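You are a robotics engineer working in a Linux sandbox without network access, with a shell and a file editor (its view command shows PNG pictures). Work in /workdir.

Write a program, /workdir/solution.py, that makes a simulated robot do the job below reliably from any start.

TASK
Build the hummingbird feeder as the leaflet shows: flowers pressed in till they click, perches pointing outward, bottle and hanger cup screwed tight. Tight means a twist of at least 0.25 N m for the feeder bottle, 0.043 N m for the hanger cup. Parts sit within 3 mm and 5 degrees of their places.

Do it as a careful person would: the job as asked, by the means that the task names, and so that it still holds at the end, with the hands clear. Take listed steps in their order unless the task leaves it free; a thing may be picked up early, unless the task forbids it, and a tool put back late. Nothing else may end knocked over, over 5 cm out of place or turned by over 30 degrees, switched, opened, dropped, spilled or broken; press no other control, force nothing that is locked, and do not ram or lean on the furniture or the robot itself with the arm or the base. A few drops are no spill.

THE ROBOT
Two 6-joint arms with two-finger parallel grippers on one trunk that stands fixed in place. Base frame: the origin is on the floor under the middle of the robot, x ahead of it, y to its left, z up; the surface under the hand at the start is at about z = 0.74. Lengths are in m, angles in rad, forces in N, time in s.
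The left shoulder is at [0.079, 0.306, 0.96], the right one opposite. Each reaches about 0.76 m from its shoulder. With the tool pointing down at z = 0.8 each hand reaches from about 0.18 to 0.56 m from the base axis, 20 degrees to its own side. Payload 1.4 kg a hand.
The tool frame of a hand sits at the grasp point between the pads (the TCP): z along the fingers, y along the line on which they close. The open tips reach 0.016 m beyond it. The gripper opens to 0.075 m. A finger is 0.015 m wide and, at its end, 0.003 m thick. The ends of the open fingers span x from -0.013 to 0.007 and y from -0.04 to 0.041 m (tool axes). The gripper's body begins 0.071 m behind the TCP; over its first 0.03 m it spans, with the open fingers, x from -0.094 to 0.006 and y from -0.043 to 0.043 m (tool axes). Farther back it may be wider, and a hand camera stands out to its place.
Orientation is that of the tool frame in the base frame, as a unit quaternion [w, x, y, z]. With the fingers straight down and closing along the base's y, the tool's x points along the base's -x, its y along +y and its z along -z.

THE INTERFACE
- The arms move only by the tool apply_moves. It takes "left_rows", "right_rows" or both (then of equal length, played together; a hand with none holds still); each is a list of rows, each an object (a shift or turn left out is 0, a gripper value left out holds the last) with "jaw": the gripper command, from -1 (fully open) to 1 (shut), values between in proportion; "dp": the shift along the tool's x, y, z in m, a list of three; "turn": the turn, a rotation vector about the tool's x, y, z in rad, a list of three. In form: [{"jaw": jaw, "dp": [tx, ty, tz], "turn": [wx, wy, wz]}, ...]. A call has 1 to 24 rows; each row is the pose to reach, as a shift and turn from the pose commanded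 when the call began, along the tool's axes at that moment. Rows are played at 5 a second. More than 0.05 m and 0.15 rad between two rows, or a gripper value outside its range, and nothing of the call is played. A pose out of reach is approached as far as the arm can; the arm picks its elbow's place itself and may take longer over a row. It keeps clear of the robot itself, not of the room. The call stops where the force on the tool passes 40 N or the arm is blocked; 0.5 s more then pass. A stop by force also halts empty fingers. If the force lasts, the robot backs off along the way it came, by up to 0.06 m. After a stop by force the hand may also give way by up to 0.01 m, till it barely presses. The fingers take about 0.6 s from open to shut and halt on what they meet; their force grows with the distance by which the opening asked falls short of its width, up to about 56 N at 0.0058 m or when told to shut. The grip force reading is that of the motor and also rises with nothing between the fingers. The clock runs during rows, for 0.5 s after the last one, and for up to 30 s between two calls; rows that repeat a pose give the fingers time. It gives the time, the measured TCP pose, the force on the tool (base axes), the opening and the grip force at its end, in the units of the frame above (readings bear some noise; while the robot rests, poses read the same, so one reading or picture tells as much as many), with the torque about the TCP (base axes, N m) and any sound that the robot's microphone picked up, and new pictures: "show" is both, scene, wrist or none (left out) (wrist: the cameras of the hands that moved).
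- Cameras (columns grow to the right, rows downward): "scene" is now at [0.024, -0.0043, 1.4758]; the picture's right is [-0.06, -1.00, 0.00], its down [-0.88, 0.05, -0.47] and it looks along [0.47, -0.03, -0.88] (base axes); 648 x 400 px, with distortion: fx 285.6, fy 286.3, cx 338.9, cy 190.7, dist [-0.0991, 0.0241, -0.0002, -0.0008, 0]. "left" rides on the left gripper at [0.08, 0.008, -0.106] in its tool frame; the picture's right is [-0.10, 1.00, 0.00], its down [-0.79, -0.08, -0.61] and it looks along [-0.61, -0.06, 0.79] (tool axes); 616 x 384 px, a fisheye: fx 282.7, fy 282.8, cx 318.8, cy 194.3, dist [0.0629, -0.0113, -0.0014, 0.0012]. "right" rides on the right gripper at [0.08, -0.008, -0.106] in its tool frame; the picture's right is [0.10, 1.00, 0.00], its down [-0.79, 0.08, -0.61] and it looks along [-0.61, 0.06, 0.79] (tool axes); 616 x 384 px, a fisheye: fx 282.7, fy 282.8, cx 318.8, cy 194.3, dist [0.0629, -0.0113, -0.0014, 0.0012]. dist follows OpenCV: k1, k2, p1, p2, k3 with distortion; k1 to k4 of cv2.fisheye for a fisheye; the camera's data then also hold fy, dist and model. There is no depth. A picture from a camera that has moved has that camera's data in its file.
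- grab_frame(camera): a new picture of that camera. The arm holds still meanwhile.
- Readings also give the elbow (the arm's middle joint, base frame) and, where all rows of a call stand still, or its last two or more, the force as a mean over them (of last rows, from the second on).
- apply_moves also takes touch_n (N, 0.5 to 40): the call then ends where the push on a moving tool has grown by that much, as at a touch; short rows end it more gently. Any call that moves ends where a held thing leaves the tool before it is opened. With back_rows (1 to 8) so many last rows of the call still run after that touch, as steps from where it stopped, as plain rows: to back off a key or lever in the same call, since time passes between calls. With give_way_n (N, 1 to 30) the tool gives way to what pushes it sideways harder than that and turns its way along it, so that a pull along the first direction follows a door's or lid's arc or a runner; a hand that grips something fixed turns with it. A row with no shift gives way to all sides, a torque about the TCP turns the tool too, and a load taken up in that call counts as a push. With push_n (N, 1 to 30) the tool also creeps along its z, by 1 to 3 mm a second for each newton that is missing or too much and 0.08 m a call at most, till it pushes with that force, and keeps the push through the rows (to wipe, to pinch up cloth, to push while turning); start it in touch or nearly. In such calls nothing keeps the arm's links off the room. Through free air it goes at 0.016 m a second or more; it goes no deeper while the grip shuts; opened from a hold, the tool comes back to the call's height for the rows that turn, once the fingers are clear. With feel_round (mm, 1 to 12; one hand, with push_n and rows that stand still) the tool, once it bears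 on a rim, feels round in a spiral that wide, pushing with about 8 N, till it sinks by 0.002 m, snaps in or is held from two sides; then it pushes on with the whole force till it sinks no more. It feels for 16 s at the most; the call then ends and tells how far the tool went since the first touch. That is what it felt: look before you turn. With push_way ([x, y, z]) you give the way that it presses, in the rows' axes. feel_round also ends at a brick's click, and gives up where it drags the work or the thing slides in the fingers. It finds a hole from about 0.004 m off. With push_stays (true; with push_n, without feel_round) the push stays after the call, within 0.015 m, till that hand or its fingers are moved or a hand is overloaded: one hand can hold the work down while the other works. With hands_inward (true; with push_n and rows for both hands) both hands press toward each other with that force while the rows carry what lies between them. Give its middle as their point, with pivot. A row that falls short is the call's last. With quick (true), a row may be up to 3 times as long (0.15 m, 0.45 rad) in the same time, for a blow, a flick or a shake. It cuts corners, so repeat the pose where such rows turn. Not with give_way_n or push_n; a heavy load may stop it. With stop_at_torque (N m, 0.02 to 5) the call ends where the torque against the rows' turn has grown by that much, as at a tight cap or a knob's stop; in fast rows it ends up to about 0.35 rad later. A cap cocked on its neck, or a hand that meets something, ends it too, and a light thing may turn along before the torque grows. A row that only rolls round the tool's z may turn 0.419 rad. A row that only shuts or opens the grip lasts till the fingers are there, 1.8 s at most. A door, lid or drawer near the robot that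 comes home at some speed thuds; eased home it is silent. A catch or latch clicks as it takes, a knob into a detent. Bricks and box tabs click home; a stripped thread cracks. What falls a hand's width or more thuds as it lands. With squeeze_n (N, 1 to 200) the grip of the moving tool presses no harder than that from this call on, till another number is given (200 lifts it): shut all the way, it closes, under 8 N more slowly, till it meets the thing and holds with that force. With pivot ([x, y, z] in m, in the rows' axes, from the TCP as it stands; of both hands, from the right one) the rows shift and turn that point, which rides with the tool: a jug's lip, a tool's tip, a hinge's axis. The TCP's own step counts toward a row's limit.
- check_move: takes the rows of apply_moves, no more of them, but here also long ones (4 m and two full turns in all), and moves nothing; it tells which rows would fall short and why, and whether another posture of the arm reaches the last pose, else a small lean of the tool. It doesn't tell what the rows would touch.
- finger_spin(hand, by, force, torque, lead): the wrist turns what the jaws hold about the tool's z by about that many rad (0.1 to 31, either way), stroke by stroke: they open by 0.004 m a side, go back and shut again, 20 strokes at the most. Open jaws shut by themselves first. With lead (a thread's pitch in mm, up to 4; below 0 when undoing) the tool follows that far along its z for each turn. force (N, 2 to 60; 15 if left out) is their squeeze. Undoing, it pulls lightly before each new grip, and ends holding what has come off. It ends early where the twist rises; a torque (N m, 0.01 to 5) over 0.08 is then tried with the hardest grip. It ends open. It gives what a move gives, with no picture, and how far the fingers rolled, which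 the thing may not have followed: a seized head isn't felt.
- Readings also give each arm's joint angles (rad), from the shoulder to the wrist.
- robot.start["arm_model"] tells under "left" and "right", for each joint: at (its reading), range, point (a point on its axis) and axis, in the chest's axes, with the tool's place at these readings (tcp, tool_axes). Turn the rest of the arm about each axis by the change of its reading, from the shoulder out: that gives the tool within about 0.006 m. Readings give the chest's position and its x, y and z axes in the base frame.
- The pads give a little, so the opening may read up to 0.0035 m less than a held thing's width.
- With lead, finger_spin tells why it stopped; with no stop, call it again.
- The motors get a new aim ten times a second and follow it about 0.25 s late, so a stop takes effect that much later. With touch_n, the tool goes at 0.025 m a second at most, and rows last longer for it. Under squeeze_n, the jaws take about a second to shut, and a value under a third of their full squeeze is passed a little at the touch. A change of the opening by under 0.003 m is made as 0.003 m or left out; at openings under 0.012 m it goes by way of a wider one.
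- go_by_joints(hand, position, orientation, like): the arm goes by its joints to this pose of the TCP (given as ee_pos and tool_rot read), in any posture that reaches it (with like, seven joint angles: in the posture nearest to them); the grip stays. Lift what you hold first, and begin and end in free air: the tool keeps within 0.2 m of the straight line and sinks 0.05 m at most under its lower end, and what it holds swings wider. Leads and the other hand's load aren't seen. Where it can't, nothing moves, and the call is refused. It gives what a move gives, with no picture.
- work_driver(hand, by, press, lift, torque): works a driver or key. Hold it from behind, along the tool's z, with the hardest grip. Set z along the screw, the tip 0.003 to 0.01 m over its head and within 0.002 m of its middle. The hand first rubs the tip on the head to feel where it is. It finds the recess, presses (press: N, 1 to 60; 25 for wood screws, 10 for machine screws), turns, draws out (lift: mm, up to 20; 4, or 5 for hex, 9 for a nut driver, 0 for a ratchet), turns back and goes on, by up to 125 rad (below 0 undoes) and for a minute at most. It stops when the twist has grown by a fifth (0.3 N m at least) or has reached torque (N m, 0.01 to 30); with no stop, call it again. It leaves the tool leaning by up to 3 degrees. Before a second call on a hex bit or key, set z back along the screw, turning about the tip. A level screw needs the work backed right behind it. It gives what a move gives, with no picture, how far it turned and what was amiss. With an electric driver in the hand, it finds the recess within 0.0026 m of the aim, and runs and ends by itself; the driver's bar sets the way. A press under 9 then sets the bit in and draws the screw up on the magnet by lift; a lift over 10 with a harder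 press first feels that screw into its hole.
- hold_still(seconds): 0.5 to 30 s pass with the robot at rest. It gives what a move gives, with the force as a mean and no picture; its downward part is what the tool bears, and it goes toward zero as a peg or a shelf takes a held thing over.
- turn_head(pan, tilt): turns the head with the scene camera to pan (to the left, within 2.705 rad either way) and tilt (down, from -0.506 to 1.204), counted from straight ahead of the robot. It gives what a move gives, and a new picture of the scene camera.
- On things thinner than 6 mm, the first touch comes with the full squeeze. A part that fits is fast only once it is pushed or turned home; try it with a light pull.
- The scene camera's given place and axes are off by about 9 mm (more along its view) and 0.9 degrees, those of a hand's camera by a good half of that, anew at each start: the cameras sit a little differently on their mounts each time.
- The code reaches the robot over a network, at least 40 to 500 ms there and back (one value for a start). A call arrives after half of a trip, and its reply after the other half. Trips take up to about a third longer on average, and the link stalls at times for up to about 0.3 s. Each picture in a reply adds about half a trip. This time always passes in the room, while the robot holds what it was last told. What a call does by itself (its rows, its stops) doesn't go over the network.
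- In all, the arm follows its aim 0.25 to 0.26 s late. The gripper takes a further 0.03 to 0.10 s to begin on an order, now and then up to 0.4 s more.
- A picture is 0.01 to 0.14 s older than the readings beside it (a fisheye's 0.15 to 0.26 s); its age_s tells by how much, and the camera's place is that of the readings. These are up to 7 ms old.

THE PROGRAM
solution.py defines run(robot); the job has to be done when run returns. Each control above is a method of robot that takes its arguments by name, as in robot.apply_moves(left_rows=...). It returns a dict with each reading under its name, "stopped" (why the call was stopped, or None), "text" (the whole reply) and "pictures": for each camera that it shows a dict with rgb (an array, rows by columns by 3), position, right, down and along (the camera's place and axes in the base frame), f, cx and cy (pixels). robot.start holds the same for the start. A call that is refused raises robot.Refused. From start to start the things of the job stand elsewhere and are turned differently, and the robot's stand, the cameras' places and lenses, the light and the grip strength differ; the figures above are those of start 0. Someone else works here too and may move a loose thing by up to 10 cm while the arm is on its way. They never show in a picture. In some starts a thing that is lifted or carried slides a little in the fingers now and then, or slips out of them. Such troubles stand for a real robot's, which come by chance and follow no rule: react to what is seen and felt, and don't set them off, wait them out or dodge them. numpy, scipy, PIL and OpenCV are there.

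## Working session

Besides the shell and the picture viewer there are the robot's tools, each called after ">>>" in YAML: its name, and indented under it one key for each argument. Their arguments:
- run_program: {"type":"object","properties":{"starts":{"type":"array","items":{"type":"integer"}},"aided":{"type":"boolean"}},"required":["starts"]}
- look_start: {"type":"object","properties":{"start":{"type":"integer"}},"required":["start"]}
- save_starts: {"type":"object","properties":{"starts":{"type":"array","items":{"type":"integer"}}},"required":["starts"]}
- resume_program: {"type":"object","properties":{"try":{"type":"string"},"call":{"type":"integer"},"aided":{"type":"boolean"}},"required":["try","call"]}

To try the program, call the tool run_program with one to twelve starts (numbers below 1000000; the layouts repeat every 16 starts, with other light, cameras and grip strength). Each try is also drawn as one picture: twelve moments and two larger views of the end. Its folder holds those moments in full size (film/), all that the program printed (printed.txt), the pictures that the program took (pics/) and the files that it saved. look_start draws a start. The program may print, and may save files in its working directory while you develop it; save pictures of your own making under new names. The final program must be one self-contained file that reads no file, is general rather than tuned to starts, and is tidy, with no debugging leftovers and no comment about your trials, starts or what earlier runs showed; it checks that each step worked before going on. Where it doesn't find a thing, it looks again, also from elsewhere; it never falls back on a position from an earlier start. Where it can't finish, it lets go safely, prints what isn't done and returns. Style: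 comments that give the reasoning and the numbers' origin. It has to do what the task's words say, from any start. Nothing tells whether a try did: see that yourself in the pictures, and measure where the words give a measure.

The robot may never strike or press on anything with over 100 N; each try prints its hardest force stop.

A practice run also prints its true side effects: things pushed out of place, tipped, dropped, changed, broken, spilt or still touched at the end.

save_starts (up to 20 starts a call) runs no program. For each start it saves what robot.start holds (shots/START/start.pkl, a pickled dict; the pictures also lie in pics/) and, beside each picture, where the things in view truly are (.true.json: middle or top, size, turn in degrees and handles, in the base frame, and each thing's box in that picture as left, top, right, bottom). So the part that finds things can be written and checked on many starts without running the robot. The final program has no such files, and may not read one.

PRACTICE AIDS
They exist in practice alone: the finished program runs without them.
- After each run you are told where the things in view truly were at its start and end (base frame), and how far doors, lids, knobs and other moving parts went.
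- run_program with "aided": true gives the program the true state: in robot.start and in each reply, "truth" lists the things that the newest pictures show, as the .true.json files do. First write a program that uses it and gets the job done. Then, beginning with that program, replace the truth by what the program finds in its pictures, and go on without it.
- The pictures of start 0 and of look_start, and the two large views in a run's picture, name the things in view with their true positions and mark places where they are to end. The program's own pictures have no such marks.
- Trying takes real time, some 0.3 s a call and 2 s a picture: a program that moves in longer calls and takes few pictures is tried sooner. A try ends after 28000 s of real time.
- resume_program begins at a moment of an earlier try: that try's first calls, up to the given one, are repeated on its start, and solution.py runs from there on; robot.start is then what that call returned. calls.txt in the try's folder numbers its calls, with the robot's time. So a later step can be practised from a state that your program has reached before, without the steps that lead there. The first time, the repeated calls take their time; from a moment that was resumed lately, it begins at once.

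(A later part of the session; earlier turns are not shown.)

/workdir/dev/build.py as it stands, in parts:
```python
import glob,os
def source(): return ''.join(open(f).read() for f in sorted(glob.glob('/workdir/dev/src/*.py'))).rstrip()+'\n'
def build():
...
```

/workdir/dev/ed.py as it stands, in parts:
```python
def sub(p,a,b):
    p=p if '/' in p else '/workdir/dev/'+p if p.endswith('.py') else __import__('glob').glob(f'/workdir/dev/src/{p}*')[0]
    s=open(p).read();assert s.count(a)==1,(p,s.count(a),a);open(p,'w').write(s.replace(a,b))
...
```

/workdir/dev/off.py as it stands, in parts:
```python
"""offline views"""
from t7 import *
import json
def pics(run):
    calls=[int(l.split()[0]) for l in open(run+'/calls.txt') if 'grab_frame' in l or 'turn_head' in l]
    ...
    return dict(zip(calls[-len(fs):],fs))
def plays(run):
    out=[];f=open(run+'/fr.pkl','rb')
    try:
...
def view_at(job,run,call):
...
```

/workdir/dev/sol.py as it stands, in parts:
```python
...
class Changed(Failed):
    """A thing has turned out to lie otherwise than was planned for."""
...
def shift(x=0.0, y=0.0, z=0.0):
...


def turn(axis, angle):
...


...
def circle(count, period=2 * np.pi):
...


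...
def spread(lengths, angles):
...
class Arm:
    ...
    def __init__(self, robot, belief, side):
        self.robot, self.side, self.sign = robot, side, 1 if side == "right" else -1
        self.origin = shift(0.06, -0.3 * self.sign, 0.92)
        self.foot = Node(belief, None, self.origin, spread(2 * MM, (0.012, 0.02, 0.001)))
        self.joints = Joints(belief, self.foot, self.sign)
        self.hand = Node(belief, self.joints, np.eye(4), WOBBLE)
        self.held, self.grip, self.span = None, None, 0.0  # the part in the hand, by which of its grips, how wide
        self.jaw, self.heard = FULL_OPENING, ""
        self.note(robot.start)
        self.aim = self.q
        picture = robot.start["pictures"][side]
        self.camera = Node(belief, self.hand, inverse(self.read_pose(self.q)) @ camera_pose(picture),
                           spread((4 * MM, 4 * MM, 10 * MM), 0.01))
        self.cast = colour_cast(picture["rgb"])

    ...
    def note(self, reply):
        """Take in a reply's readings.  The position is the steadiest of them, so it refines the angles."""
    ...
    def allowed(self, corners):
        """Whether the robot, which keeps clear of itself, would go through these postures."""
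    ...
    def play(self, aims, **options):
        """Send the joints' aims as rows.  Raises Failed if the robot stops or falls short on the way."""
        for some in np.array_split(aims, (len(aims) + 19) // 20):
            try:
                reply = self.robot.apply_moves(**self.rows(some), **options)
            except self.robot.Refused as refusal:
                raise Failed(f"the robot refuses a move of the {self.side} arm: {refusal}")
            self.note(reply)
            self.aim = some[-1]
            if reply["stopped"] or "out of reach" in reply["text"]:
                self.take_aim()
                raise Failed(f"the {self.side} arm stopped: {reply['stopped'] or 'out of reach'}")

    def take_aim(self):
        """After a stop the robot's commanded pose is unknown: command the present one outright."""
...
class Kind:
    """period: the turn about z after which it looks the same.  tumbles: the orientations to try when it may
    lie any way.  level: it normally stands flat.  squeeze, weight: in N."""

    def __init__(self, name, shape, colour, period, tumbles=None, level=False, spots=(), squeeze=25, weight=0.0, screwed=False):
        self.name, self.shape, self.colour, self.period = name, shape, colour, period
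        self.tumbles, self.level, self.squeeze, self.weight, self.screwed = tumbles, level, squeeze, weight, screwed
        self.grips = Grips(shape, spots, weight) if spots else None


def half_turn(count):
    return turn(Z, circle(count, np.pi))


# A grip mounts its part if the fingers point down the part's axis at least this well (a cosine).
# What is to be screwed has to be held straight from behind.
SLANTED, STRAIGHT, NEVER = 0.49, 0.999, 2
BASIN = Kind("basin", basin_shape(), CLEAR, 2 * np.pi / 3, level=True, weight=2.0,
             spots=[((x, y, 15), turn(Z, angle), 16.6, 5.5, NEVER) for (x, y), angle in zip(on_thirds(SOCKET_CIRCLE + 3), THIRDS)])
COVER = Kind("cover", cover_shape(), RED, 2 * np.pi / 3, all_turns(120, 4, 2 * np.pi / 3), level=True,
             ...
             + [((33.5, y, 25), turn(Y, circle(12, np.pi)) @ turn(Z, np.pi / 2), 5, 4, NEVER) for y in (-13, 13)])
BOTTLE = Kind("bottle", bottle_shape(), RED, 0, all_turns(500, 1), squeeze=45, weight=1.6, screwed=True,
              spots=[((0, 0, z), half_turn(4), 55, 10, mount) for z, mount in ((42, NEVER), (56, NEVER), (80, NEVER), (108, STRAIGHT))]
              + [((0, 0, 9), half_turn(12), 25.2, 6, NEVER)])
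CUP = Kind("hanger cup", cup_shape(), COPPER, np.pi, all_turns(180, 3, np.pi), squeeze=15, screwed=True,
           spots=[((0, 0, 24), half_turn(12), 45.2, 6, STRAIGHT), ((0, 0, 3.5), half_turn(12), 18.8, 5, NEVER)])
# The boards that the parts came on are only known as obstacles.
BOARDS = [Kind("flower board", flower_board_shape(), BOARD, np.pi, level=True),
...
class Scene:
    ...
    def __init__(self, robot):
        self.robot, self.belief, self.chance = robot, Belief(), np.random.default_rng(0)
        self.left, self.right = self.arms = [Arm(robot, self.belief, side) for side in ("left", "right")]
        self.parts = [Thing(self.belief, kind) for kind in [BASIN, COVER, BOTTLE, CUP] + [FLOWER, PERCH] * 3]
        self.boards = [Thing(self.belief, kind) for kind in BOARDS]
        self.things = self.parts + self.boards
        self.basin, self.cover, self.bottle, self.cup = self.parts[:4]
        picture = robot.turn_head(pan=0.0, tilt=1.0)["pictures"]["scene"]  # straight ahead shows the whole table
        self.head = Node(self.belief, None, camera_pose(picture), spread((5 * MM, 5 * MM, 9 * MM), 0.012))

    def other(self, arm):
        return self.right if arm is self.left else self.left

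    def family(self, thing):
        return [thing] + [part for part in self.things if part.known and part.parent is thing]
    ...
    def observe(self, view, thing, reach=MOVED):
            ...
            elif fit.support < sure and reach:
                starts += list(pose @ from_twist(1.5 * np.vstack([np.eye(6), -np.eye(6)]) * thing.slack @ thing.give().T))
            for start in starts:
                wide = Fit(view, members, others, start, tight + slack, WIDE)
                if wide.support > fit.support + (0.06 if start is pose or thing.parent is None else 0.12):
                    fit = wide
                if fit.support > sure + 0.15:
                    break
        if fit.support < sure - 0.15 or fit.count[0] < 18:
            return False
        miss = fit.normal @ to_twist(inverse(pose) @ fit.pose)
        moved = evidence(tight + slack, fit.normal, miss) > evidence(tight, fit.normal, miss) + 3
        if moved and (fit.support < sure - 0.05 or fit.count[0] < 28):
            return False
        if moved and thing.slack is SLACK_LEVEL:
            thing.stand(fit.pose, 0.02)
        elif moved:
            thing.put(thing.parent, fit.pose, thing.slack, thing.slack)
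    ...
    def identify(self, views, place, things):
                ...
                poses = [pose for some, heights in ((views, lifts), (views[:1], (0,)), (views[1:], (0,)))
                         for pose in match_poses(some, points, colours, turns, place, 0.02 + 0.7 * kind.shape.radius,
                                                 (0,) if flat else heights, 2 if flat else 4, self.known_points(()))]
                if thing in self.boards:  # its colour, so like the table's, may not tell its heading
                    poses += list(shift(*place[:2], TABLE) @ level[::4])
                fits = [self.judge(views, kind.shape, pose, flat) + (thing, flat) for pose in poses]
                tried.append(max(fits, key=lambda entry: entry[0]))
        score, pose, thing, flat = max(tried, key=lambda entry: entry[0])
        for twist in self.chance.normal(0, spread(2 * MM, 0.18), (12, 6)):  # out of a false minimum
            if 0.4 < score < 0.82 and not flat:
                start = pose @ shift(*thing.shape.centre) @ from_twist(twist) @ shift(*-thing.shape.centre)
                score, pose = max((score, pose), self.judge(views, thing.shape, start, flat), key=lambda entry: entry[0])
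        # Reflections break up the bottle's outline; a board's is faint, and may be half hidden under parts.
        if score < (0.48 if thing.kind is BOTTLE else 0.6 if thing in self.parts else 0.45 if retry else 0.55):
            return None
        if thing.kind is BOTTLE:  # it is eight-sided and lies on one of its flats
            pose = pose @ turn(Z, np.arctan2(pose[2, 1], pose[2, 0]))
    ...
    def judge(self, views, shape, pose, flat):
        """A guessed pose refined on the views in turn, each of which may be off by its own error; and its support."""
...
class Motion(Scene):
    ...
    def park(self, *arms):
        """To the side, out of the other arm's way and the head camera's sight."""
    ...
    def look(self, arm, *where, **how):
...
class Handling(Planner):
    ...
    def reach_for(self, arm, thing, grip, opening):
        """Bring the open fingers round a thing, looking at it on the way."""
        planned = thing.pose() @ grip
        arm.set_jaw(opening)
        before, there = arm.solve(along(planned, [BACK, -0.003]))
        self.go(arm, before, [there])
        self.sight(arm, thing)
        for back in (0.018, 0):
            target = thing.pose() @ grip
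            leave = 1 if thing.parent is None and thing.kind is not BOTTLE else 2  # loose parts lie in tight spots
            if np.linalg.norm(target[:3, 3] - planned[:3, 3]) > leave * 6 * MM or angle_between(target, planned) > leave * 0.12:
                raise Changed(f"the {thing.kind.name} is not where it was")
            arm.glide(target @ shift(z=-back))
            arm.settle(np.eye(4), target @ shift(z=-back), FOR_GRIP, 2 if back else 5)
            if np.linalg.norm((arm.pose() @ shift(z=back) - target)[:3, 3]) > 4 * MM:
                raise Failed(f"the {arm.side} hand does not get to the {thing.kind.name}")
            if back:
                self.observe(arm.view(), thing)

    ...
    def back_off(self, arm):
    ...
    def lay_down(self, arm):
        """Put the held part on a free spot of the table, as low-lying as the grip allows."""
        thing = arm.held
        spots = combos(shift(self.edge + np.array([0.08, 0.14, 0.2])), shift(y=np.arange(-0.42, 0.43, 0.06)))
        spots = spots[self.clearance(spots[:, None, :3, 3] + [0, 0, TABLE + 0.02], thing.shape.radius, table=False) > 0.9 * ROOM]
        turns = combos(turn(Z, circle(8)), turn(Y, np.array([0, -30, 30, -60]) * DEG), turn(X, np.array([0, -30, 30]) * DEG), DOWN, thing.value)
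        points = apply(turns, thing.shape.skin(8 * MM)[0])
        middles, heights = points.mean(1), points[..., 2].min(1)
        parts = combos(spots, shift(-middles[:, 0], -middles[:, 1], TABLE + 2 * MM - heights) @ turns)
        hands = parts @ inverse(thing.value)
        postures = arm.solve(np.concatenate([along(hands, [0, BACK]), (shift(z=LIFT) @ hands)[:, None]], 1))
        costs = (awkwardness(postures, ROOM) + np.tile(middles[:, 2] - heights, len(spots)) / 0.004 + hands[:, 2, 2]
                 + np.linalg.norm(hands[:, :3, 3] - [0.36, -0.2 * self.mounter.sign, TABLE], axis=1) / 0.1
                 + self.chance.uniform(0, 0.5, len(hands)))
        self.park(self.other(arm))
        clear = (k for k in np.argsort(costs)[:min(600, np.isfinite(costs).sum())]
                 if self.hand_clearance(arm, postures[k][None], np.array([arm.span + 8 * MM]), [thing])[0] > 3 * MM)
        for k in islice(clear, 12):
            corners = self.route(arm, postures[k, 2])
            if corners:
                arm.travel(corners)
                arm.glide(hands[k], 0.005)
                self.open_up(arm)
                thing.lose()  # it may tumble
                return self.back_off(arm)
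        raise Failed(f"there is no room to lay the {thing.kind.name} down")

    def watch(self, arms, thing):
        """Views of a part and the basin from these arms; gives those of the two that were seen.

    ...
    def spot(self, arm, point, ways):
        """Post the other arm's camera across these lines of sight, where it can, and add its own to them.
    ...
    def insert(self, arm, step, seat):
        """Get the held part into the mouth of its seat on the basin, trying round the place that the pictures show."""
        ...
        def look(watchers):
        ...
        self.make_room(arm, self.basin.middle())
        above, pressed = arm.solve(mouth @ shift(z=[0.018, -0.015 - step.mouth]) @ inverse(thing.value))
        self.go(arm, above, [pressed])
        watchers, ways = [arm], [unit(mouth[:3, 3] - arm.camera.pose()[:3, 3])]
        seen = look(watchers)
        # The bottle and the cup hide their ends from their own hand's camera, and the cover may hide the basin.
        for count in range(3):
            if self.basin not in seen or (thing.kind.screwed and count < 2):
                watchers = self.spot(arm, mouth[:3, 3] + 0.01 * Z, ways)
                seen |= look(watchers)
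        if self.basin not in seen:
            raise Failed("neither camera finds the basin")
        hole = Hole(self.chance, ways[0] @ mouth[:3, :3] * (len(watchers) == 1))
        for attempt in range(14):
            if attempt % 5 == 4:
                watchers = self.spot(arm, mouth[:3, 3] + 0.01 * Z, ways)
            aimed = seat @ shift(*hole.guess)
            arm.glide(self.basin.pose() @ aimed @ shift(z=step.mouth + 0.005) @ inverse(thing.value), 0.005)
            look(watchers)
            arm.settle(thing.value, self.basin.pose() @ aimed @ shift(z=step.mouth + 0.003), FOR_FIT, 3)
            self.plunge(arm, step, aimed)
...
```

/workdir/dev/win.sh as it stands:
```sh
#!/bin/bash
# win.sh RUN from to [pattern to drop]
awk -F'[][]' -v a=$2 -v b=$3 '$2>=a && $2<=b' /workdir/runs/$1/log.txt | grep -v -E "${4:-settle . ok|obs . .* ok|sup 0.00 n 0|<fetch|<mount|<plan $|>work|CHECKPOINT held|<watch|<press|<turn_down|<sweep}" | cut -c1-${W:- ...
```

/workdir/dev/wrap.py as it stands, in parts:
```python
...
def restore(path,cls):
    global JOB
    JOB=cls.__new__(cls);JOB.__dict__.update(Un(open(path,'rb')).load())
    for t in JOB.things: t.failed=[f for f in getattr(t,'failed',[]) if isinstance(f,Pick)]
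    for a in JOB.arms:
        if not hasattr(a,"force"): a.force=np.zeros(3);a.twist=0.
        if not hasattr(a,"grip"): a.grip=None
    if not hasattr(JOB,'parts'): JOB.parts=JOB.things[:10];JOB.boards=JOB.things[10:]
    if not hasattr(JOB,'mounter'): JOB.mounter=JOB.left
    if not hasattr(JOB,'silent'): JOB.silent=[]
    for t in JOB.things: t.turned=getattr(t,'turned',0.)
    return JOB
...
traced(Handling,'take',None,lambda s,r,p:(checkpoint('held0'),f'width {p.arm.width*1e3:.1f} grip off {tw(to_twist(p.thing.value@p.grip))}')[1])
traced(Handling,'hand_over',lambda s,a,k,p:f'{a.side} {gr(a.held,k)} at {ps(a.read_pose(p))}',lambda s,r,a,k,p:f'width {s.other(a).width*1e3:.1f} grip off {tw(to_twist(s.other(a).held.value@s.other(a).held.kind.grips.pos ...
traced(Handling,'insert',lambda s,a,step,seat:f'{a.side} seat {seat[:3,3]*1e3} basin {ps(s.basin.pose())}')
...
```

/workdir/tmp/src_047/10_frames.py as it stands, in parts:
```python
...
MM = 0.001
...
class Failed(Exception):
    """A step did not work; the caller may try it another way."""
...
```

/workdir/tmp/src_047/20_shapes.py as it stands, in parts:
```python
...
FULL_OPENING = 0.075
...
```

```bash
cd /workdir/dev && cp -r src ../tmp/src_048 && cat ed.py && python3 - <<'E'
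from ed import *
sub('55','''    lie any way.  level: it normally stands flat.  squeeze, weight: in N."""

    def __init__(self, name, shape, colour, period, tumbles=None, level=False, spots=(), squeeze=25, weight=0.0, screwed=False):
        self.name, self.shape, self.colour, self.period = name, shape, colour, period
''','''    lie any way.  level: it normally stands flat.  squeeze, weight: in N.  twins: poses that look nearly like its own."""

    def __init__(self, name, shape, colour, period, tumbles=None, level=False, spots=(), squeeze=25, weight=0.0,
                 screwed=False, twins=()):
        self.name, self.shape, self.colour, self.period, self.twins = name, shape, colour, period, twins
''')
sub('55','''    return turn(Z, circle(count, np.pi))

''','''    return turn(Z, circle(count, np.pi))


def end_for_end(middle, count):
    """A part's poses when it is turned over about the middle of its wall."""
    return shift(z=middle) @ half_turn(count) @ turn(X, np.pi) @ shift(z=-middle)

''')
sub('55','''squeeze=45, weight=1.6, screwed=True,
''','''squeeze=45, weight=1.6, screwed=True,
              twins=end_for_end(73 * MM, 1),
''')
sub('55','''squeeze=15, screwed=True,
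''','''squeeze=15, screwed=True,
           twins=end_for_end(23 * MM, 4),
''')
sub('60','''        if fit.support < sure - 0.15 or fit.count[0] < 18:
''','''            for twin in thing.kind.twins if reach and thing.parent is not self.basin else ():
                flipped = Fit(view, members, others, pose @ twin, tight + slack, WIDE)
                if flipped.support > max(fit.support + 0.15, sure - 0.05):
                    thing.put(thing.parent, flipped.pose, thing.slack, thing.slack)
                    raise Changed(f"the {thing.kind.name} is the other way round")
        if fit.support < sure - 0.15 or fit.count[0] < 18:
''')
sub('60','''        for twist in self.chance.normal(0, spread(2 * MM, 0.18), (12, 6)):''','''        score, pose = max([(score, pose)] + [self.judge(views, thing.shape, pose @ twin, flat) for twin in thing.kind.twins],
                          key=lambda entry: entry[0])
        for twist in self.chance.normal(0, spread(2 * MM, 0.18), (12, 6)):''')
E
cat > ../tmp/z3.py <<'E'
import sys; sys.path.insert(0,'/workdir/dev')
from off import *
import re
for run in sys.argv[1:]:
    run='/workdir/runs/'+run
    L=open(run+'/log.txt').read().split('\n');out=[];pp=pics(run)
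    cks=sorted(int(f.split('/')[-1][:-4]) for f in glob.glob(run+'/ck/*.pkl'))
    for l in L:
        m=re.match(r'\[(\d+)\] IDENT at .* -> (bottle|cup)\(',l)
        if not m: continue
        n=int(m[1]);ck=[c for c in cks if c>=n][0];job=restore(f'{run}/ck/{ck}.pkl',Job);th=job.bottle if m[2]=='bottle' else job.cup
        if th.parent is not None or not th.known: continue
        for a in job.arms: a.held=None
        pose=th.pose();th.known=False;vs=[]
        for c in [c for c in pp if c<=n][-2:]:
            v=view_at(job,run,c);v.pose=v.camera.pose();vs.append(v)
        a=job.judge(vs,th.shape,pose,False)[0];b=max(job.judge(vs,th.shape,pose@t,False)[0] for t in th.kind.twins)
        out.append(f'{m[2][0]}{n}: {a:.2f}/{b:.2f}')
    print(run[-12:],' | '.join(out),flush=True)
E
cd ../tmp/m; (OMP_NUM_THREADS=1 python3 ../z3.py $(ls ../../runs | grep '^047_start') > z2a.txt 2>&1 &) ; OMP_NUM_THREADS=1 python3 ../z3.py $(ls ../../runs | grep '^048_start') > z2b.txt 2>&1; sleep 8; cat z2a.txt z2b.txt
```

```text
def sub(p,a,b):
    p=p if '/' in p else '/workdir/dev/'+p if p.endswith('.py') else __import__('glob').glob(f'/workdir/dev/src/{p}*')[0]
    s=open(p).read();assert s.count(a)==1,(p,s.count(a),a);open(p,'w').write(s.replace(a,b))
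def between(p,a,b,new):
    p=p if '/' in p else __import__('glob').glob(f'/workdir/dev/src/{p}*')[0]
    s=open(p).read();i=s.index(a);j=s.index(b,i+1) if b else len(s);open(p,'w').write(s[:i]+new+s[j:])
/047_start76 b70: 0.59/0.36 | c77: 0.74/0.45
/047_start77 b62: 0.54/0.39 | c69: 0.78/0.44
/047_start78 b65: 0.63/0.54 | c73: 0.83/0.46
/047_start79 b64: 0.48/0.45 | c70: 0.71/0.51
/047_start80 b65: 0.62/0.54 | c72: 0.73/0.51
/047_start81 b69: 0.33/0.32 | c76: 0.71/0.45
/047_start82 b70: 0.61/0.57 | c77: 0.82/0.55
/047_start84 b63: 0.44/0.39 | c71: 0.51/0.47
/047_start85 b75: 0.74/0.47 | c81: 0.81/0.49
/047_start87 b63: 0.53/0.32 | c69: 0.71/0.50
/047_start88 b73: 0.67/0.24 | c79: 0.77/0.47
/047_start90 b66: 0.48/0.32 | c73: 0.74/0.41 | b554: 0.51/0.20 | b598: 0.61/0.40
048_start106 b68: 0.59/0.25 | c75: 0.80/0.44
048_start122 b66: 0.49/0.40 | c72: 0.81/0.40
/048_start83 b68: 0.56/0.49 | c79: 0.79/0.38 | c938: 0.38/0.35
/048_start86 b67: 0.76/0.43 | c73: 0.81/0.40 | c773: 0.71/0.51
/048_start89 b68: 0.53/0.53 | c76: 0.75/0.44
/048_start91 b66: 0.54/0.47 | c74: 0.69/0.44
/048_start92 b66: 0.54/0.41 | c188: 0.67/0.44
/048_start93 b63: 0.59/0.55 | c69: 0.84/0.54
/048_start94 b65: 0.59/0.42 | c72: 0.80/0.48
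/048_start95 b64: 0.43/0.49 | c70: 0.81/0.55
/048_start96 b67: 0.62/0.42 | c74: 0.80/0.48
/048_start98 b71: 0.47/0.61 | c78: 0.82/0.42
```

```bash
cd /workdir/dev; W=230 sh win.sh 048_start98 1085 1105 'obs . |<fetch|CHECKPOINT' | head -30; grep -E "^(1097|1098|1099) " ../runs/048_start98/times.txt;  W=230 sh win.sh 047_start79 830 842 'obs . |<fetch|CHECKPOINT' | head -30; grep -E "^(838|839) " ../runs/047_start79/times.txt; echo; W=200 sh win.sh 048_start83 205 232 'XXX' | head -30
```

```text
[1087] >take_aim right lag [-13.  26. -45.  48.   4.   6.] F [-0.7 -1.1 -0.5]
[1090] <watch 2/2 in base (3.1 -1.3 185.5 | yaw -62.2 tilt 3.1) sd [0.5 0.4 0.3 mm 0.2 0.3 0.9 deg] F 0.7
[1091] check_move: right hand would fall short: row 17, 19, 20, 21, 22, 23, 24 (row 17: the arm would meet the other arm; short by 0.003 m and 0.0 rad; no clear posture reaches the last pose from here; it does with the tool turned
[1092] check_move: right hand would fall short: row 2, 3, 4, 5, 6, 7, 8, 9, 10, 11, 12, 13, 14, 15, 16, 17, 18, 19, 20, 21, 22, 23, 24 (row 2: the arm would meet the other arm; short by 0.005 m and 0.0 rad; no clear posture reache
[1093] check_move: right hand would fall short: row 17, 19, 20, 21, 22, 23, 24 (row 17: the arm would meet the other arm; short by 0.003 m and 0.0 rad; no clear posture reaches the last pose from here; it does with the tool turned
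[1094] check_move: right hand would fall short: row 17, 19, 20, 21, 22, 23, 24 (row 17: the arm would meet the other arm; short by 0.003 m and 0.0 rad; no clear posture reaches the last pose from here; it does with the tool turned
[1094] FAILED the right arm finds no place to look from
[1095] <watch 2/1 in base (3.1 -1.2 185.5 | yaw -62.2 tilt 3.1) sd [0.4 0.4 0.3 mm 0.2 0.2 0.7 deg] F 0.7
[1096] apply_moves: left hand out of reach, approached as far as the arm can: row 2 (row 2: the arm would meet the other arm; short by 0.005 m and 0.035 rad)
[1096] >take_aim left lag [ 26. -15.  36. -38.  61.  58.] F [ 2.1 -0.8 -0.5]
[1097] REFUSED go_by_joints it found no way there; nothing moved
[1099] FAILED the left arm stopped: out of reach
[1099] >lay_down left cup
[1100] check_move: right hand would fall short: row 1, 2, 3, 4, 5, 6, 7, 8, 9, 10 (row 1: the arm would meet the other arm; short by 0.012 m and 0.0 rad; another posture of the arm reaches the last pose)
[1101] check_move: right hand would fall short: row 1, 2, 3, 4, 5, 6, 7, 8, 9, 10 (row 1: the arm would meet the other arm; short by 0.012 m and 0.0 rad; another posture of the arm reaches the last pose)
1098 apply_moves 1 0.90 1.05 1798587463.9 take_aim/play/follow/glide/insert/set_in/mount/work_through/build
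1099 go_by_joints 0 0.90 0.89 1798587465.0 take_aim/play/follow/glide/insert/set_in/mount/work_through/build
[831] <watch 2/2 in base (-1.6 -0.5 187.4 | yaw -119.9 tilt 0.3) sd [0.4 0.4 0.3 mm 0.2 0.2 0.7 deg] F 1.0
[834] <watch 2/2 in base (-0.9 -0.3 173.5 | yaw -119.8 tilt 0.2) sd [0.4 0.3 0.3 mm 0.2 0.2 0.6 deg] F 0.0
[837] settle l ok 3 [-0.7 0.7 -0.7 mm 0.1 0.2 -0.2 deg] -> [0.2 0.6 0.6 mm 0.1 -0.1 0.0 deg]
[838] apply_moves: left hand out of reach, approached as far as the arm can: row 3 (row 3: the arm would meet the other arm; short by 0.004 m and 0.0 rad)
[838] >take_aim left lag [  4.  16.  19. -19.  -9.   7.] F [0.1 0.  0.6]
[839] FAILED the left arm stopped: out of reach
[840] >lay_down left cup
838 apply_moves 6 1.20 1.59 1798580631.4 play/follow/glide/plunge/insert/set_in/mount/work_through/build
839 go_by_joints 0 0.80 1.36 1798580633.0 take_aim/play/follow/glide/plunge/insert/set_in/mount/work_through/build

[205] obs R basin ok sup 0.88 n 384 rel [-0.6 0.6 -0.7 mm -0.0 -0.1 -0.1 deg] own 0.2 0.1s
[207] settle r ok 1 [-0.1 3.8 -3.5 mm -0.6 -0.1 -0.3 deg] -> [-0.4 0.2 -0.2 mm 0.1 0.0 -0.2 deg]
[208] obs R basin ok sup 0.86 n 433 rel [-0.3 0.1 0.2 mm -0.1 0.0 0.0 deg] own 0.0 0.2s
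[209] settle r ok 0 [-0.2 0.5 -0.2 mm 0.1 -0.0 0.1 deg] -> [-0.2 0.5 -0.2 mm 0.1 -0.0 0.1 deg]
[217] obs R basin ok sup 0.90 n 406 rel [0.1 -0.9 0.9 mm -0.1 -0.0 -0.1 deg] own 0.9 0.4s
[217] <plan_slide (382.7 -45.4 0.6 | yaw -31.1 tilt 0.0) unease 0.1 edge 0.285 none
[217] <plan 
[217] >grasp left flower6 (521.7 201.5 -0.2 | yaw 7.4 tilt 0.5) k72 w23 at [-0.  -0.  30.3] z [ 0.  0. -1.] open 39 tilt 0 c 1.5
[225] obs L flower6 ok sup 0.77 n 84 rel [0.3 -0.4 -0.3 mm -0.1 0.0 -0.0 deg] own 0.1 0.1s
[228] settle l NO 2 [0.4 1.0 0.9 mm -0.2 0.0 0.1 deg] -> [1.2 3.8 3.2 mm -0.7 0.1 0.0 deg]
[228] FAILED the left hand does not get to the flower
[228] <watch 0/0 in base (40.0 -0.0 19.5 | yaw 38.5 tilt 0.0) sd [0.2 0.2 3.3 mm 0.9 0.9 0.9 deg] F []
```

```bash
cd /workdir/dev && python3 - <<'E'
from ed import *
import glob,re
sub('60','''        score, pose = max([(score, pose)] + [self.judge(views, thing.shape, pose @ twin, flat) for twin in thing.kind.twins],
                          key=lambda entry: entry[0])
''','''        twins = [self.judge(views, thing.shape, pose @ twin, flat) for twin in thing.kind.twins]
        score, pose = max([(score, pose)] + [entry for entry in twins if entry[0] > score + 0.08], key=lambda entry: entry[0])
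''')
sub('60','''    def other(self, arm):
        return self.right if arm is self.left else self.left

''','')
sub('60','''for side in ("left", "right")]
''','''for side in ("left", "right")]
        self.left.other, self.right.other = self.right, self.left
''')
for f in glob.glob('src/*.py'):
    s=open(f).read();t=re.sub(r'self\.other\(([a-z_.]+)\)',r'\1.other',s)
    if t!=s: open(f,'w').write(t)
sub('50','''        self.jaw, self.heard = FULL_OPENING, ""
''','''        self.jaw, self.heard, self.other = FULL_OPENING, "", None
''')
sub('50','''                self.take_aim()
                raise Failed(f"the {self.side} arm stopped''','''                self.take_aim()
                self.other.note(reply)
                self.other.take_aim()  # a stop resets what both arms were told
                raise Failed(f"the {self.side} arm stopped''')
sub('90','''                    self.back_off(arm)

    def fetch''','''                    self.back_off(arm)
        for arm in self.arms:
            arm.take_aim()

    def fetch''')
sub('85','''        for back in (0.018, 0):
''','''        for back, tries, allowed in ((0.018, 2, 6 * MM), (0, 5, 4 * MM)):
''')
sub('85','FOR_GRIP, 2 if back else 5)','FOR_GRIP, tries)')
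sub('85','- target)[:3, 3]) > 4 * MM:','- target)[:3, 3]) > allowed:')
sub('85','''                watchers = self.spot(arm, mouth[:3, 3] + 0.01 * Z, ways)
            aimed =''','''                watchers = self.spot(arm, mouth[:3, 3] + 0.01 * Z, ways)
                look(watchers)
            if len(watchers) > 1 and not arm.allowed([pressed]):  # the robot would stop this arm short of the other
                self.park(watchers.pop())
            aimed =''')
sub('wrap.py','''    if not hasattr(JOB,'silent')''','''    JOB.left.other,JOB.right.other=JOB.right,JOB.left
    if not hasattr(JOB,'silent')''')
s=open('wrap.py').read().replace('s.other(a)','a.other');open('wrap.py','w').write(s)
E
grep -n "other(" src/*.py; cat src/10_frames.py src/20_shapes.py
```

```text
"""Build the hummingbird feeder: cover, three flowers, three perches, bottle, hanger cup.

The arms' readings are off by millimetres and degrees, the fits are below a millimetre.  So every
part has a shape model whose outline is fitted to the hand cameras' pictures, and one Kalman filter
estimates the parts' poses together with the errors of the arms and cameras.  Grasps, hand-overs
and paths are searched in that estimate.  Lengths are in m, except that shapes are drawn in mm.
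"""
from collections import namedtuple
from contextlib import suppress
from itertools import islice

import cv2
import numpy as np
from scipy import fft, ndimage
from scipy.spatial import Delaunay, cKDTree
from scipy.spatial.transform import Rotation

MM = 0.001
DEG = np.pi / 180
TABLE = 0.74
X, Y, Z = np.eye(3)


class Failed(Exception):
    """A step did not work; the caller may try it another way."""


class Changed(Failed):
    """A thing has turned out to lie otherwise than was planned for."""


class Blocked(Failed):
    """There is no free way for an arm, so it has not moved."""


# ---------------------------------------------------------------- frames (4 x 4, or stacks of them)

def unit(v):
    return v / (np.linalg.norm(v, axis=-1, keepdims=True) + 1e-15)


def ramp(value, zero, one):
    return np.clip((value - zero) / (one - zero), 0, 1)


def frame(rotation=np.eye(3), place=(0, 0, 0)):
    rotation, place = np.asarray(rotation), np.asarray(place)
    out = np.zeros(np.broadcast_shapes(rotation.shape[:-2], place.shape[:-1]) + (4, 4))
    out[..., :3, :3], out[..., :3, 3], out[..., 3, 3] = rotation, place, 1
    return out


def shift(x=0.0, y=0.0, z=0.0):
    return frame(place=np.stack(np.broadcast_arrays(x, y, z), -1))


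def turn(axis, angle):
    cross = np.cross(np.eye(3), axis)
    angle = np.asarray(angle, float)[..., None, None]
    return frame(np.eye(3) + np.sin(angle) * cross + (1 - np.cos(angle)) * (cross @ cross))


def inverse(pose):
    back = np.swapaxes(pose[..., :3, :3], -1, -2)
    return frame(back, -(back @ pose[..., :3, 3:])[..., 0])


def apply(pose, points):
    return np.atleast_2d(points) @ np.swapaxes(pose[..., :3, :3], -1, -2) + pose[..., None, :3, 3]


def to_twist(pose):
    """The shift and the rotation vector of a pose, as six numbers."""
    return np.concatenate([pose[..., :3, 3], Rotation.from_matrix(pose[..., :3, :3]).as_rotvec()], -1)


def from_twist(twist):
    return frame(Rotation.from_rotvec(twist[..., 3:]).as_matrix(), twist[..., :3])


def adjoint(pose):
    """Turns a small motion given in the pose's own axes into one about the base frame's origin."""
    rotation = pose[:3, :3]
    return np.block([[rotation, np.cross(np.eye(3), pose[:3, 3]) @ rotation], [np.zeros((3, 3)), rotation]])


def angle_between(a, b):
    trace = (a[..., :3, :3] * b[..., :3, :3]).sum((-1, -2))
    return np.arccos(np.clip((trace - 1) / 2, -1, 1))


def heading(pose):
    return np.arctan2(pose[1, 0], pose[0, 0])


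def facing(direction):
    """Frames whose z points along the given unit vectors."""
    direction = np.asarray(direction, float)
    return turn(Z, np.arctan2(direction[..., 1], direction[..., 0])) @ turn(Y, np.arccos(direction[..., 2]))


def circle(count, period=2 * np.pi):
    return np.arange(count) * period / count


def combos(*stacks):
    """The product of one frame from each stack, for every choice."""
    out = np.eye(4)[None]
    for stack in stacks:
        out = (out[:, None] @ np.reshape(stack, (1, -1, 4, 4))).reshape(-1, 4, 4)
    return out


def all_turns(directions, rolls, period=2 * np.pi):
    """Evenly spread orientations: z along a Fibonacci spiral, with several rolls about it."""
    k = np.arange(directions)
    return combos(turn(Z, k * np.pi * (3 - 5 ** 0.5)) @ turn(Y, np.arccos(1 - 2 * k / (directions - 1))),
                  turn(Z, circle(rolls, period)))


# ---------------------------------------------------------------- shapes

NOTHING, RED, YELLOW, GREEN, COPPER, CLEAR, BOARD, DARK, TINTED = range(9)


def ring(radius, count, centre=(0, 0), phase=0.0):
    """A polygon that stands for a circle: its corners lie as far outside as its sides lie inside."""
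    angle = circle(count) + phase
    return np.add(centre, radius * (1 + (np.pi / count) ** 2 / 3) * np.c_[np.cos(angle), np.sin(angle)])


def polygon(half_width, count):
    angle = circle(count) + np.pi / count
    return half_width / np.cos(np.pi / count) * np.c_[np.cos(angle), np.sin(angle)]


def oblong(x0, x1, y0, y1):
    return np.array([[x1, y1], [x0, y1], [x0, y0], [x1, y0]], float)


def lifted(loop, z):
    return np.c_[loop, np.full(len(loop), z)]


def loft(sections, hollow=False):
    """A solid through (outline, height) sections, going up its outside and down its inside."""
    loops = [lifted(*section) for section in sections]
    n, m = len(loops[0]), len(loops)
    i, j = np.arange(n), (np.arange(n) + 1) % n
    faces = []
    for k in range(m if hollow else m - 1):
        a, b = k * n, (k + 1) % m * n
        faces += [np.c_[a + i, a + j, b + j], np.c_[a + i, b + j, b + i]]
    if not hollow:
        loops += [loops[0].mean(0), loops[-1].mean(0)]
        top = (m - 1) * n
        faces += [np.c_[np.full(n, m * n), j, i], np.c_[np.full(n, m * n + 1), top + i, top + j]]
    return np.vstack(loops), np.vstack(faces)


def lathe(profile, count, centre=(0, 0), hollow=False):
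    return loft([(ring(radius, count, centre), z) for radius, z in profile], hollow)


def tube(outer, inner, z0, z1, count, centre=(0, 0)):
    return lathe([(outer, z0), (outer, z1), (inner, z1), (inner, z0)], count, centre, True)


def square_tube(outer, inner, z0, z1, centre=(0, 0)):
    return loft([(polygon(h, 4) + centre, z) for h, z in ((outer, z0), (outer, z1), (inner, z1), (inner, z0))], True)


def prism(outline, z0, z1):
    return loft([(outline, z0), (outline, z1)])


def placed(solid, pose):
    return apply(pose, solid[0]), solid[1]


def rod(a, b, radius):
    way = np.subtract(b, a)
    return placed(prism(ring(radius, 10), 0, np.linalg.norm(way)), shift(*a) @ facing(unit(way)))


def plate(outline, holes, z0, z1):
    loops = [outline] + holes
    points = np.vstack(loops)
    owner = np.repeat(np.arange(len(loops)), [len(loop) for loop in loops])
    flat = Delaunay(points).simplices
    flat = flat[~((owner[flat] == owner[flat[:, :1]]).all(1) & (owner[flat[:, 0]] > 0))]
    n = len(points)
    faces = [flat[:, ::-1], flat + n]
    for k in range(len(loops)):
        i = np.flatnonzero(owner == k)
        j = np.roll(i, 1 if k else -1)
        faces += [np.c_[i, j, j + n], np.c_[i, j + n, i + n]]
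    return np.vstack([lifted(points, z0), lifted(points, z1)]), np.vstack(faces)


class Shape:
    """A triangle mesh from (solid in mm, colour) pairs, with its edges and points on its skin."""

    def __init__(self, solids):
        starts = np.cumsum([0] + [len(vertices) for (vertices, _), _ in solids])
        self.vertices = np.vstack([vertices for (vertices, _), _ in solids]) * MM
        self.faces = np.vstack([faces + start for ((_, faces), _), start in zip(solids, starts)])
        self.colours = np.concatenate([np.full(len(faces), colour) for (_, faces), colour in solids])
        self.glossy = self.colours == TINTED
        self.colours[self.glossy] = RED
        a, b, c = np.moveaxis(self.vertices[self.faces], 1, 0)
        self.normals = unit(np.cross(b - a, c - a))
        pairs = np.sort(np.vstack([self.faces[:, [k, k - 1]] for k in range(3)]), 1)
        order = np.lexsort(pairs.T)
        sides = (order % len(self.faces)).reshape(-1, 2)
        bend = (self.normals[sides[:, 0]] * self.normals[sides[:, 1]]).sum(1)
        bent = bend < 0.99999
        self.edges, self.sides, self.sharp = pairs[order][::2][bent], sides[bent], bend[bent] < 0.5
        self.centre = (self.vertices.min(0) + self.vertices.max(0)) / 2
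        self.radius = np.linalg.norm(self.vertices - self.centre, axis=1).max()
        self._skins, self._tree = {}, None

    def skin(self, spacing):
        """Points on the surface, one for each cube of that size, and their colours."""
        if spacing not in self._skins:
            corners = self.vertices[self.faces]
            area = np.linalg.norm(np.cross(corners[:, 1] - corners[:, 0], corners[:, 2] - corners[:, 0]), axis=1)
            face = np.repeat(np.arange(len(area)), np.ceil(2.5 * area / spacing ** 2).astype(int))
            shares = np.random.default_rng(0).dirichlet([1, 1, 1], len(face))
            points = (corners[face] * shares[..., None]).sum(1)
            keep = np.unique(np.round(points / spacing) @ [1, 1e3, 1e6], return_index=True)[1]
            self._skins[spacing] = points[keep], self.colours[face[keep]]
        return self._skins[spacing]

    def distance(self, points, limit):
        if self._tree is None:
            self._tree = cKDTree(self.skin(1.2 * MM)[0])
        return np.minimum(self._tree.query(points, distance_upper_bound=limit, eps=0.05)[0], limit)


# The sizes below come from fitting these shapes to close pictures of the parts.  A part's z runs
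# up its axis as mounted, from the end that goes in first.
THIRDS = circle(3)
TUBE_CIRCLE, SOCKET_CIRCLE = 40, 65


def on_thirds(radius):
    return radius * np.c_[np.cos(THIRDS), np.sin(THIRDS)]


def basin_shape(outer=56.6, inner=53.1, foot=3, rim=26, floor=4.7, neck_outer=17.2, neck_inner=13.6, neck_top=38.6,
                tube_outer=7.2, tube_inner=4.3, tube_top=32.2, socket_outer=8.3, socket_inner=5.3,
                socket_foot=0.9, socket_top=22.2):
    socket = square_tube(socket_outer, socket_inner, socket_foot, socket_top, (SOCKET_CIRCLE, 0))
    return Shape([(lathe([(outer, foot), (outer, rim), (inner, rim), (inner, floor)], 48), CLEAR),
                  (tube(neck_outer, neck_inner, floor, neck_top, 24), CLEAR)]
                 + [(tube(tube_outer, tube_inner, floor, tube_top, 14, c), CLEAR) for c in on_thirds(TUBE_CIRCLE)]
                 + [(placed(socket, turn(Z, a)), RED) for a in THIRDS])


def cover_shape(outer=57, thick=3, hole=8.1, collar_outer=23.3, collar_inner=18.3, top=17.6):
    holes = [ring(collar_inner + 1, 24)] + [ring(hole, 16, c) for c in on_thirds(TUBE_CIRCLE)]
    return Shape([(plate(ring(outer, 48), holes, 0, thick), RED),
                  (tube(collar_outer, collar_inner, 0.01, top, 32), RED)])


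def flower_shape(stem=3.7, tip=2.3, under=15.7, top=23.5, petal=4.95, petal_circle=7.5):
    angle = circle(36)
    aside = (angle + np.pi / 6) % (np.pi / 3) - np.pi / 6
    reach = petal_circle * np.cos(aside) + np.sqrt(petal ** 2 - (petal_circle * np.sin(aside)) ** 2)
    head = reach[:, None] * np.c_[np.cos(angle), np.sin(angle)]
    return Shape([(lathe([(tip, 0), (stem, 1.5), (stem, under + 1)], 12), YELLOW), (prism(head, under, top), YELLOW)])


def perch_shape(peg=5.05, tip=3.5, taper=2.8, under=18.8, block=6.55, top=34.2, arm_z=25, arm=33.5, bar=21.1, wire=2.5):
    return Shape([(loft([(polygon(tip, 4), 0), (polygon(peg, 4), taper), (polygon(peg, 4), under + 1)]), GREEN),
                  (prism(polygon(block, 4), under, top), GREEN),
                  (rod((0, 0, arm_z), (arm, 0, arm_z), wire), GREEN),
                  (rod((arm, -bar, arm_z), (arm, bar, arm_z), wire), GREEN)])


def bottle_shape(neck=12.6, neck_top=19.3, shoulder=22.5, belly=27.7, belly0=29, belly1=117.5, crown=18.5,
                 crown_top=132, cap=12.3, cap_top=136, stud=3.6, top=147):
    wall = [(neck, 0), (neck, neck_top), (shoulder, neck_top + 0.1), *((belly, z) for z in np.linspace(belly0, belly1, 5)), (crown, crown_top)]
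    return Shape([(lathe(wall, 64), TINTED), (lathe([(cap, crown_top + 0.01), (cap, cap_top), (stud, cap_top), (stud, top)], 20), RED)])


def cup_shape(boss=9.4, bore=5.2, under=12.9, outer=22.6, inner=20.3, rim=32.8, eye=8.6, eye_z=47, wire=1.6):
    wall = [(bore, 9), (bore, 0), (boss, 0), (boss, under), (outer, under), (outer, rim), (inner, rim), (inner, under + 2)]
    hoop = lathe([(eye + wire * np.cos(a), wire * np.sin(a)) for a in circle(6)], 14, hollow=True)
    return Shape([(lathe(wall, 24), COPPER), (rod((0, 0, under), (0, 0, eye_z - eye), wire), COPPER),
                  (placed(hoop, shift(z=eye_z) @ turn(X, np.pi / 2)), COPPER)])


def board_shape(length, width, fittings):
    slab = prism(oblong(-length / 2, length / 2, -width / 2, width / 2), 0, 8)
    return Shape([(solid, BOARD) for solid in [slab] + fittings])


def rack_shape(ring_x=-46, outer=22.2, inner=14.4, top=29.6, pin_x=48, pin=2.5, pin_top=21):
    return board_shape(190, 90, [tube(outer, inner, 7, top, 20, (ring_x, 0)),
                                 prism(ring(pin, 8, (pin_x, 0)), 7, pin_top)])


def flower_board_shape(pitch=77, outer=9.2, inner=4.6, top=23):
    return board_shape(220, 60, [tube(outer, inner, 7, top, 12, (x, 0)) for x in (-pitch, 0, pitch)])


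def perch_board_shape(pitch=76.6, socket_y=18.2, outer=10, inner=5.9, socket_top=23.8, post_y=-16.3, post_x=6, post=3.9, top=28.6):
    places = (-pitch, 0, pitch)
    return board_shape(230, 80, [square_tube(outer, inner, 7, socket_top, (x, socket_y)) for x in places]
                       + [prism(oblong(x - post_x, x + post_x, post_y - post, post_y + post), 7, top) for x in places])


# A finger in the tool frame: z, its slanted edge's x (the straight edge is at FINGER_EDGE), and how
# far its inner and outer faces lie from the pad's plane.
FINGER = np.array([[-56, -96.3, 3.8, 26], [-42, -62.2, 3.1, 20.5], [-30, -45.7, 2.5, 15.4], [-20, -37.2, 1.9, 11],
                   [-10, -28.3, 1.4, 7.1], [0, -20, 0.9, 5.5], [8, -11.8, 0.4, 4], [14.8, -3.8, 0, 3]])
FINGER_EDGE = 7.6
FULL_OPENING = 0.075


def fingers_shape(opening):
    half = opening / MM / 2
    shape = Shape([(loft([(oblong(x, FINGER_EDGE, *sorted([side * (half + inner), side * (half + outer)])), z)
                          for z, x, inner, outer in FINGER]), DARK) for side in (-1, 1)])
    # The rear half is seen against the equally dark gripper, so it has no outline.
    shape.colours[shape.vertices[shape.faces, 2].min(1) < -31 * MM] = NOTHING
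    return shape
```

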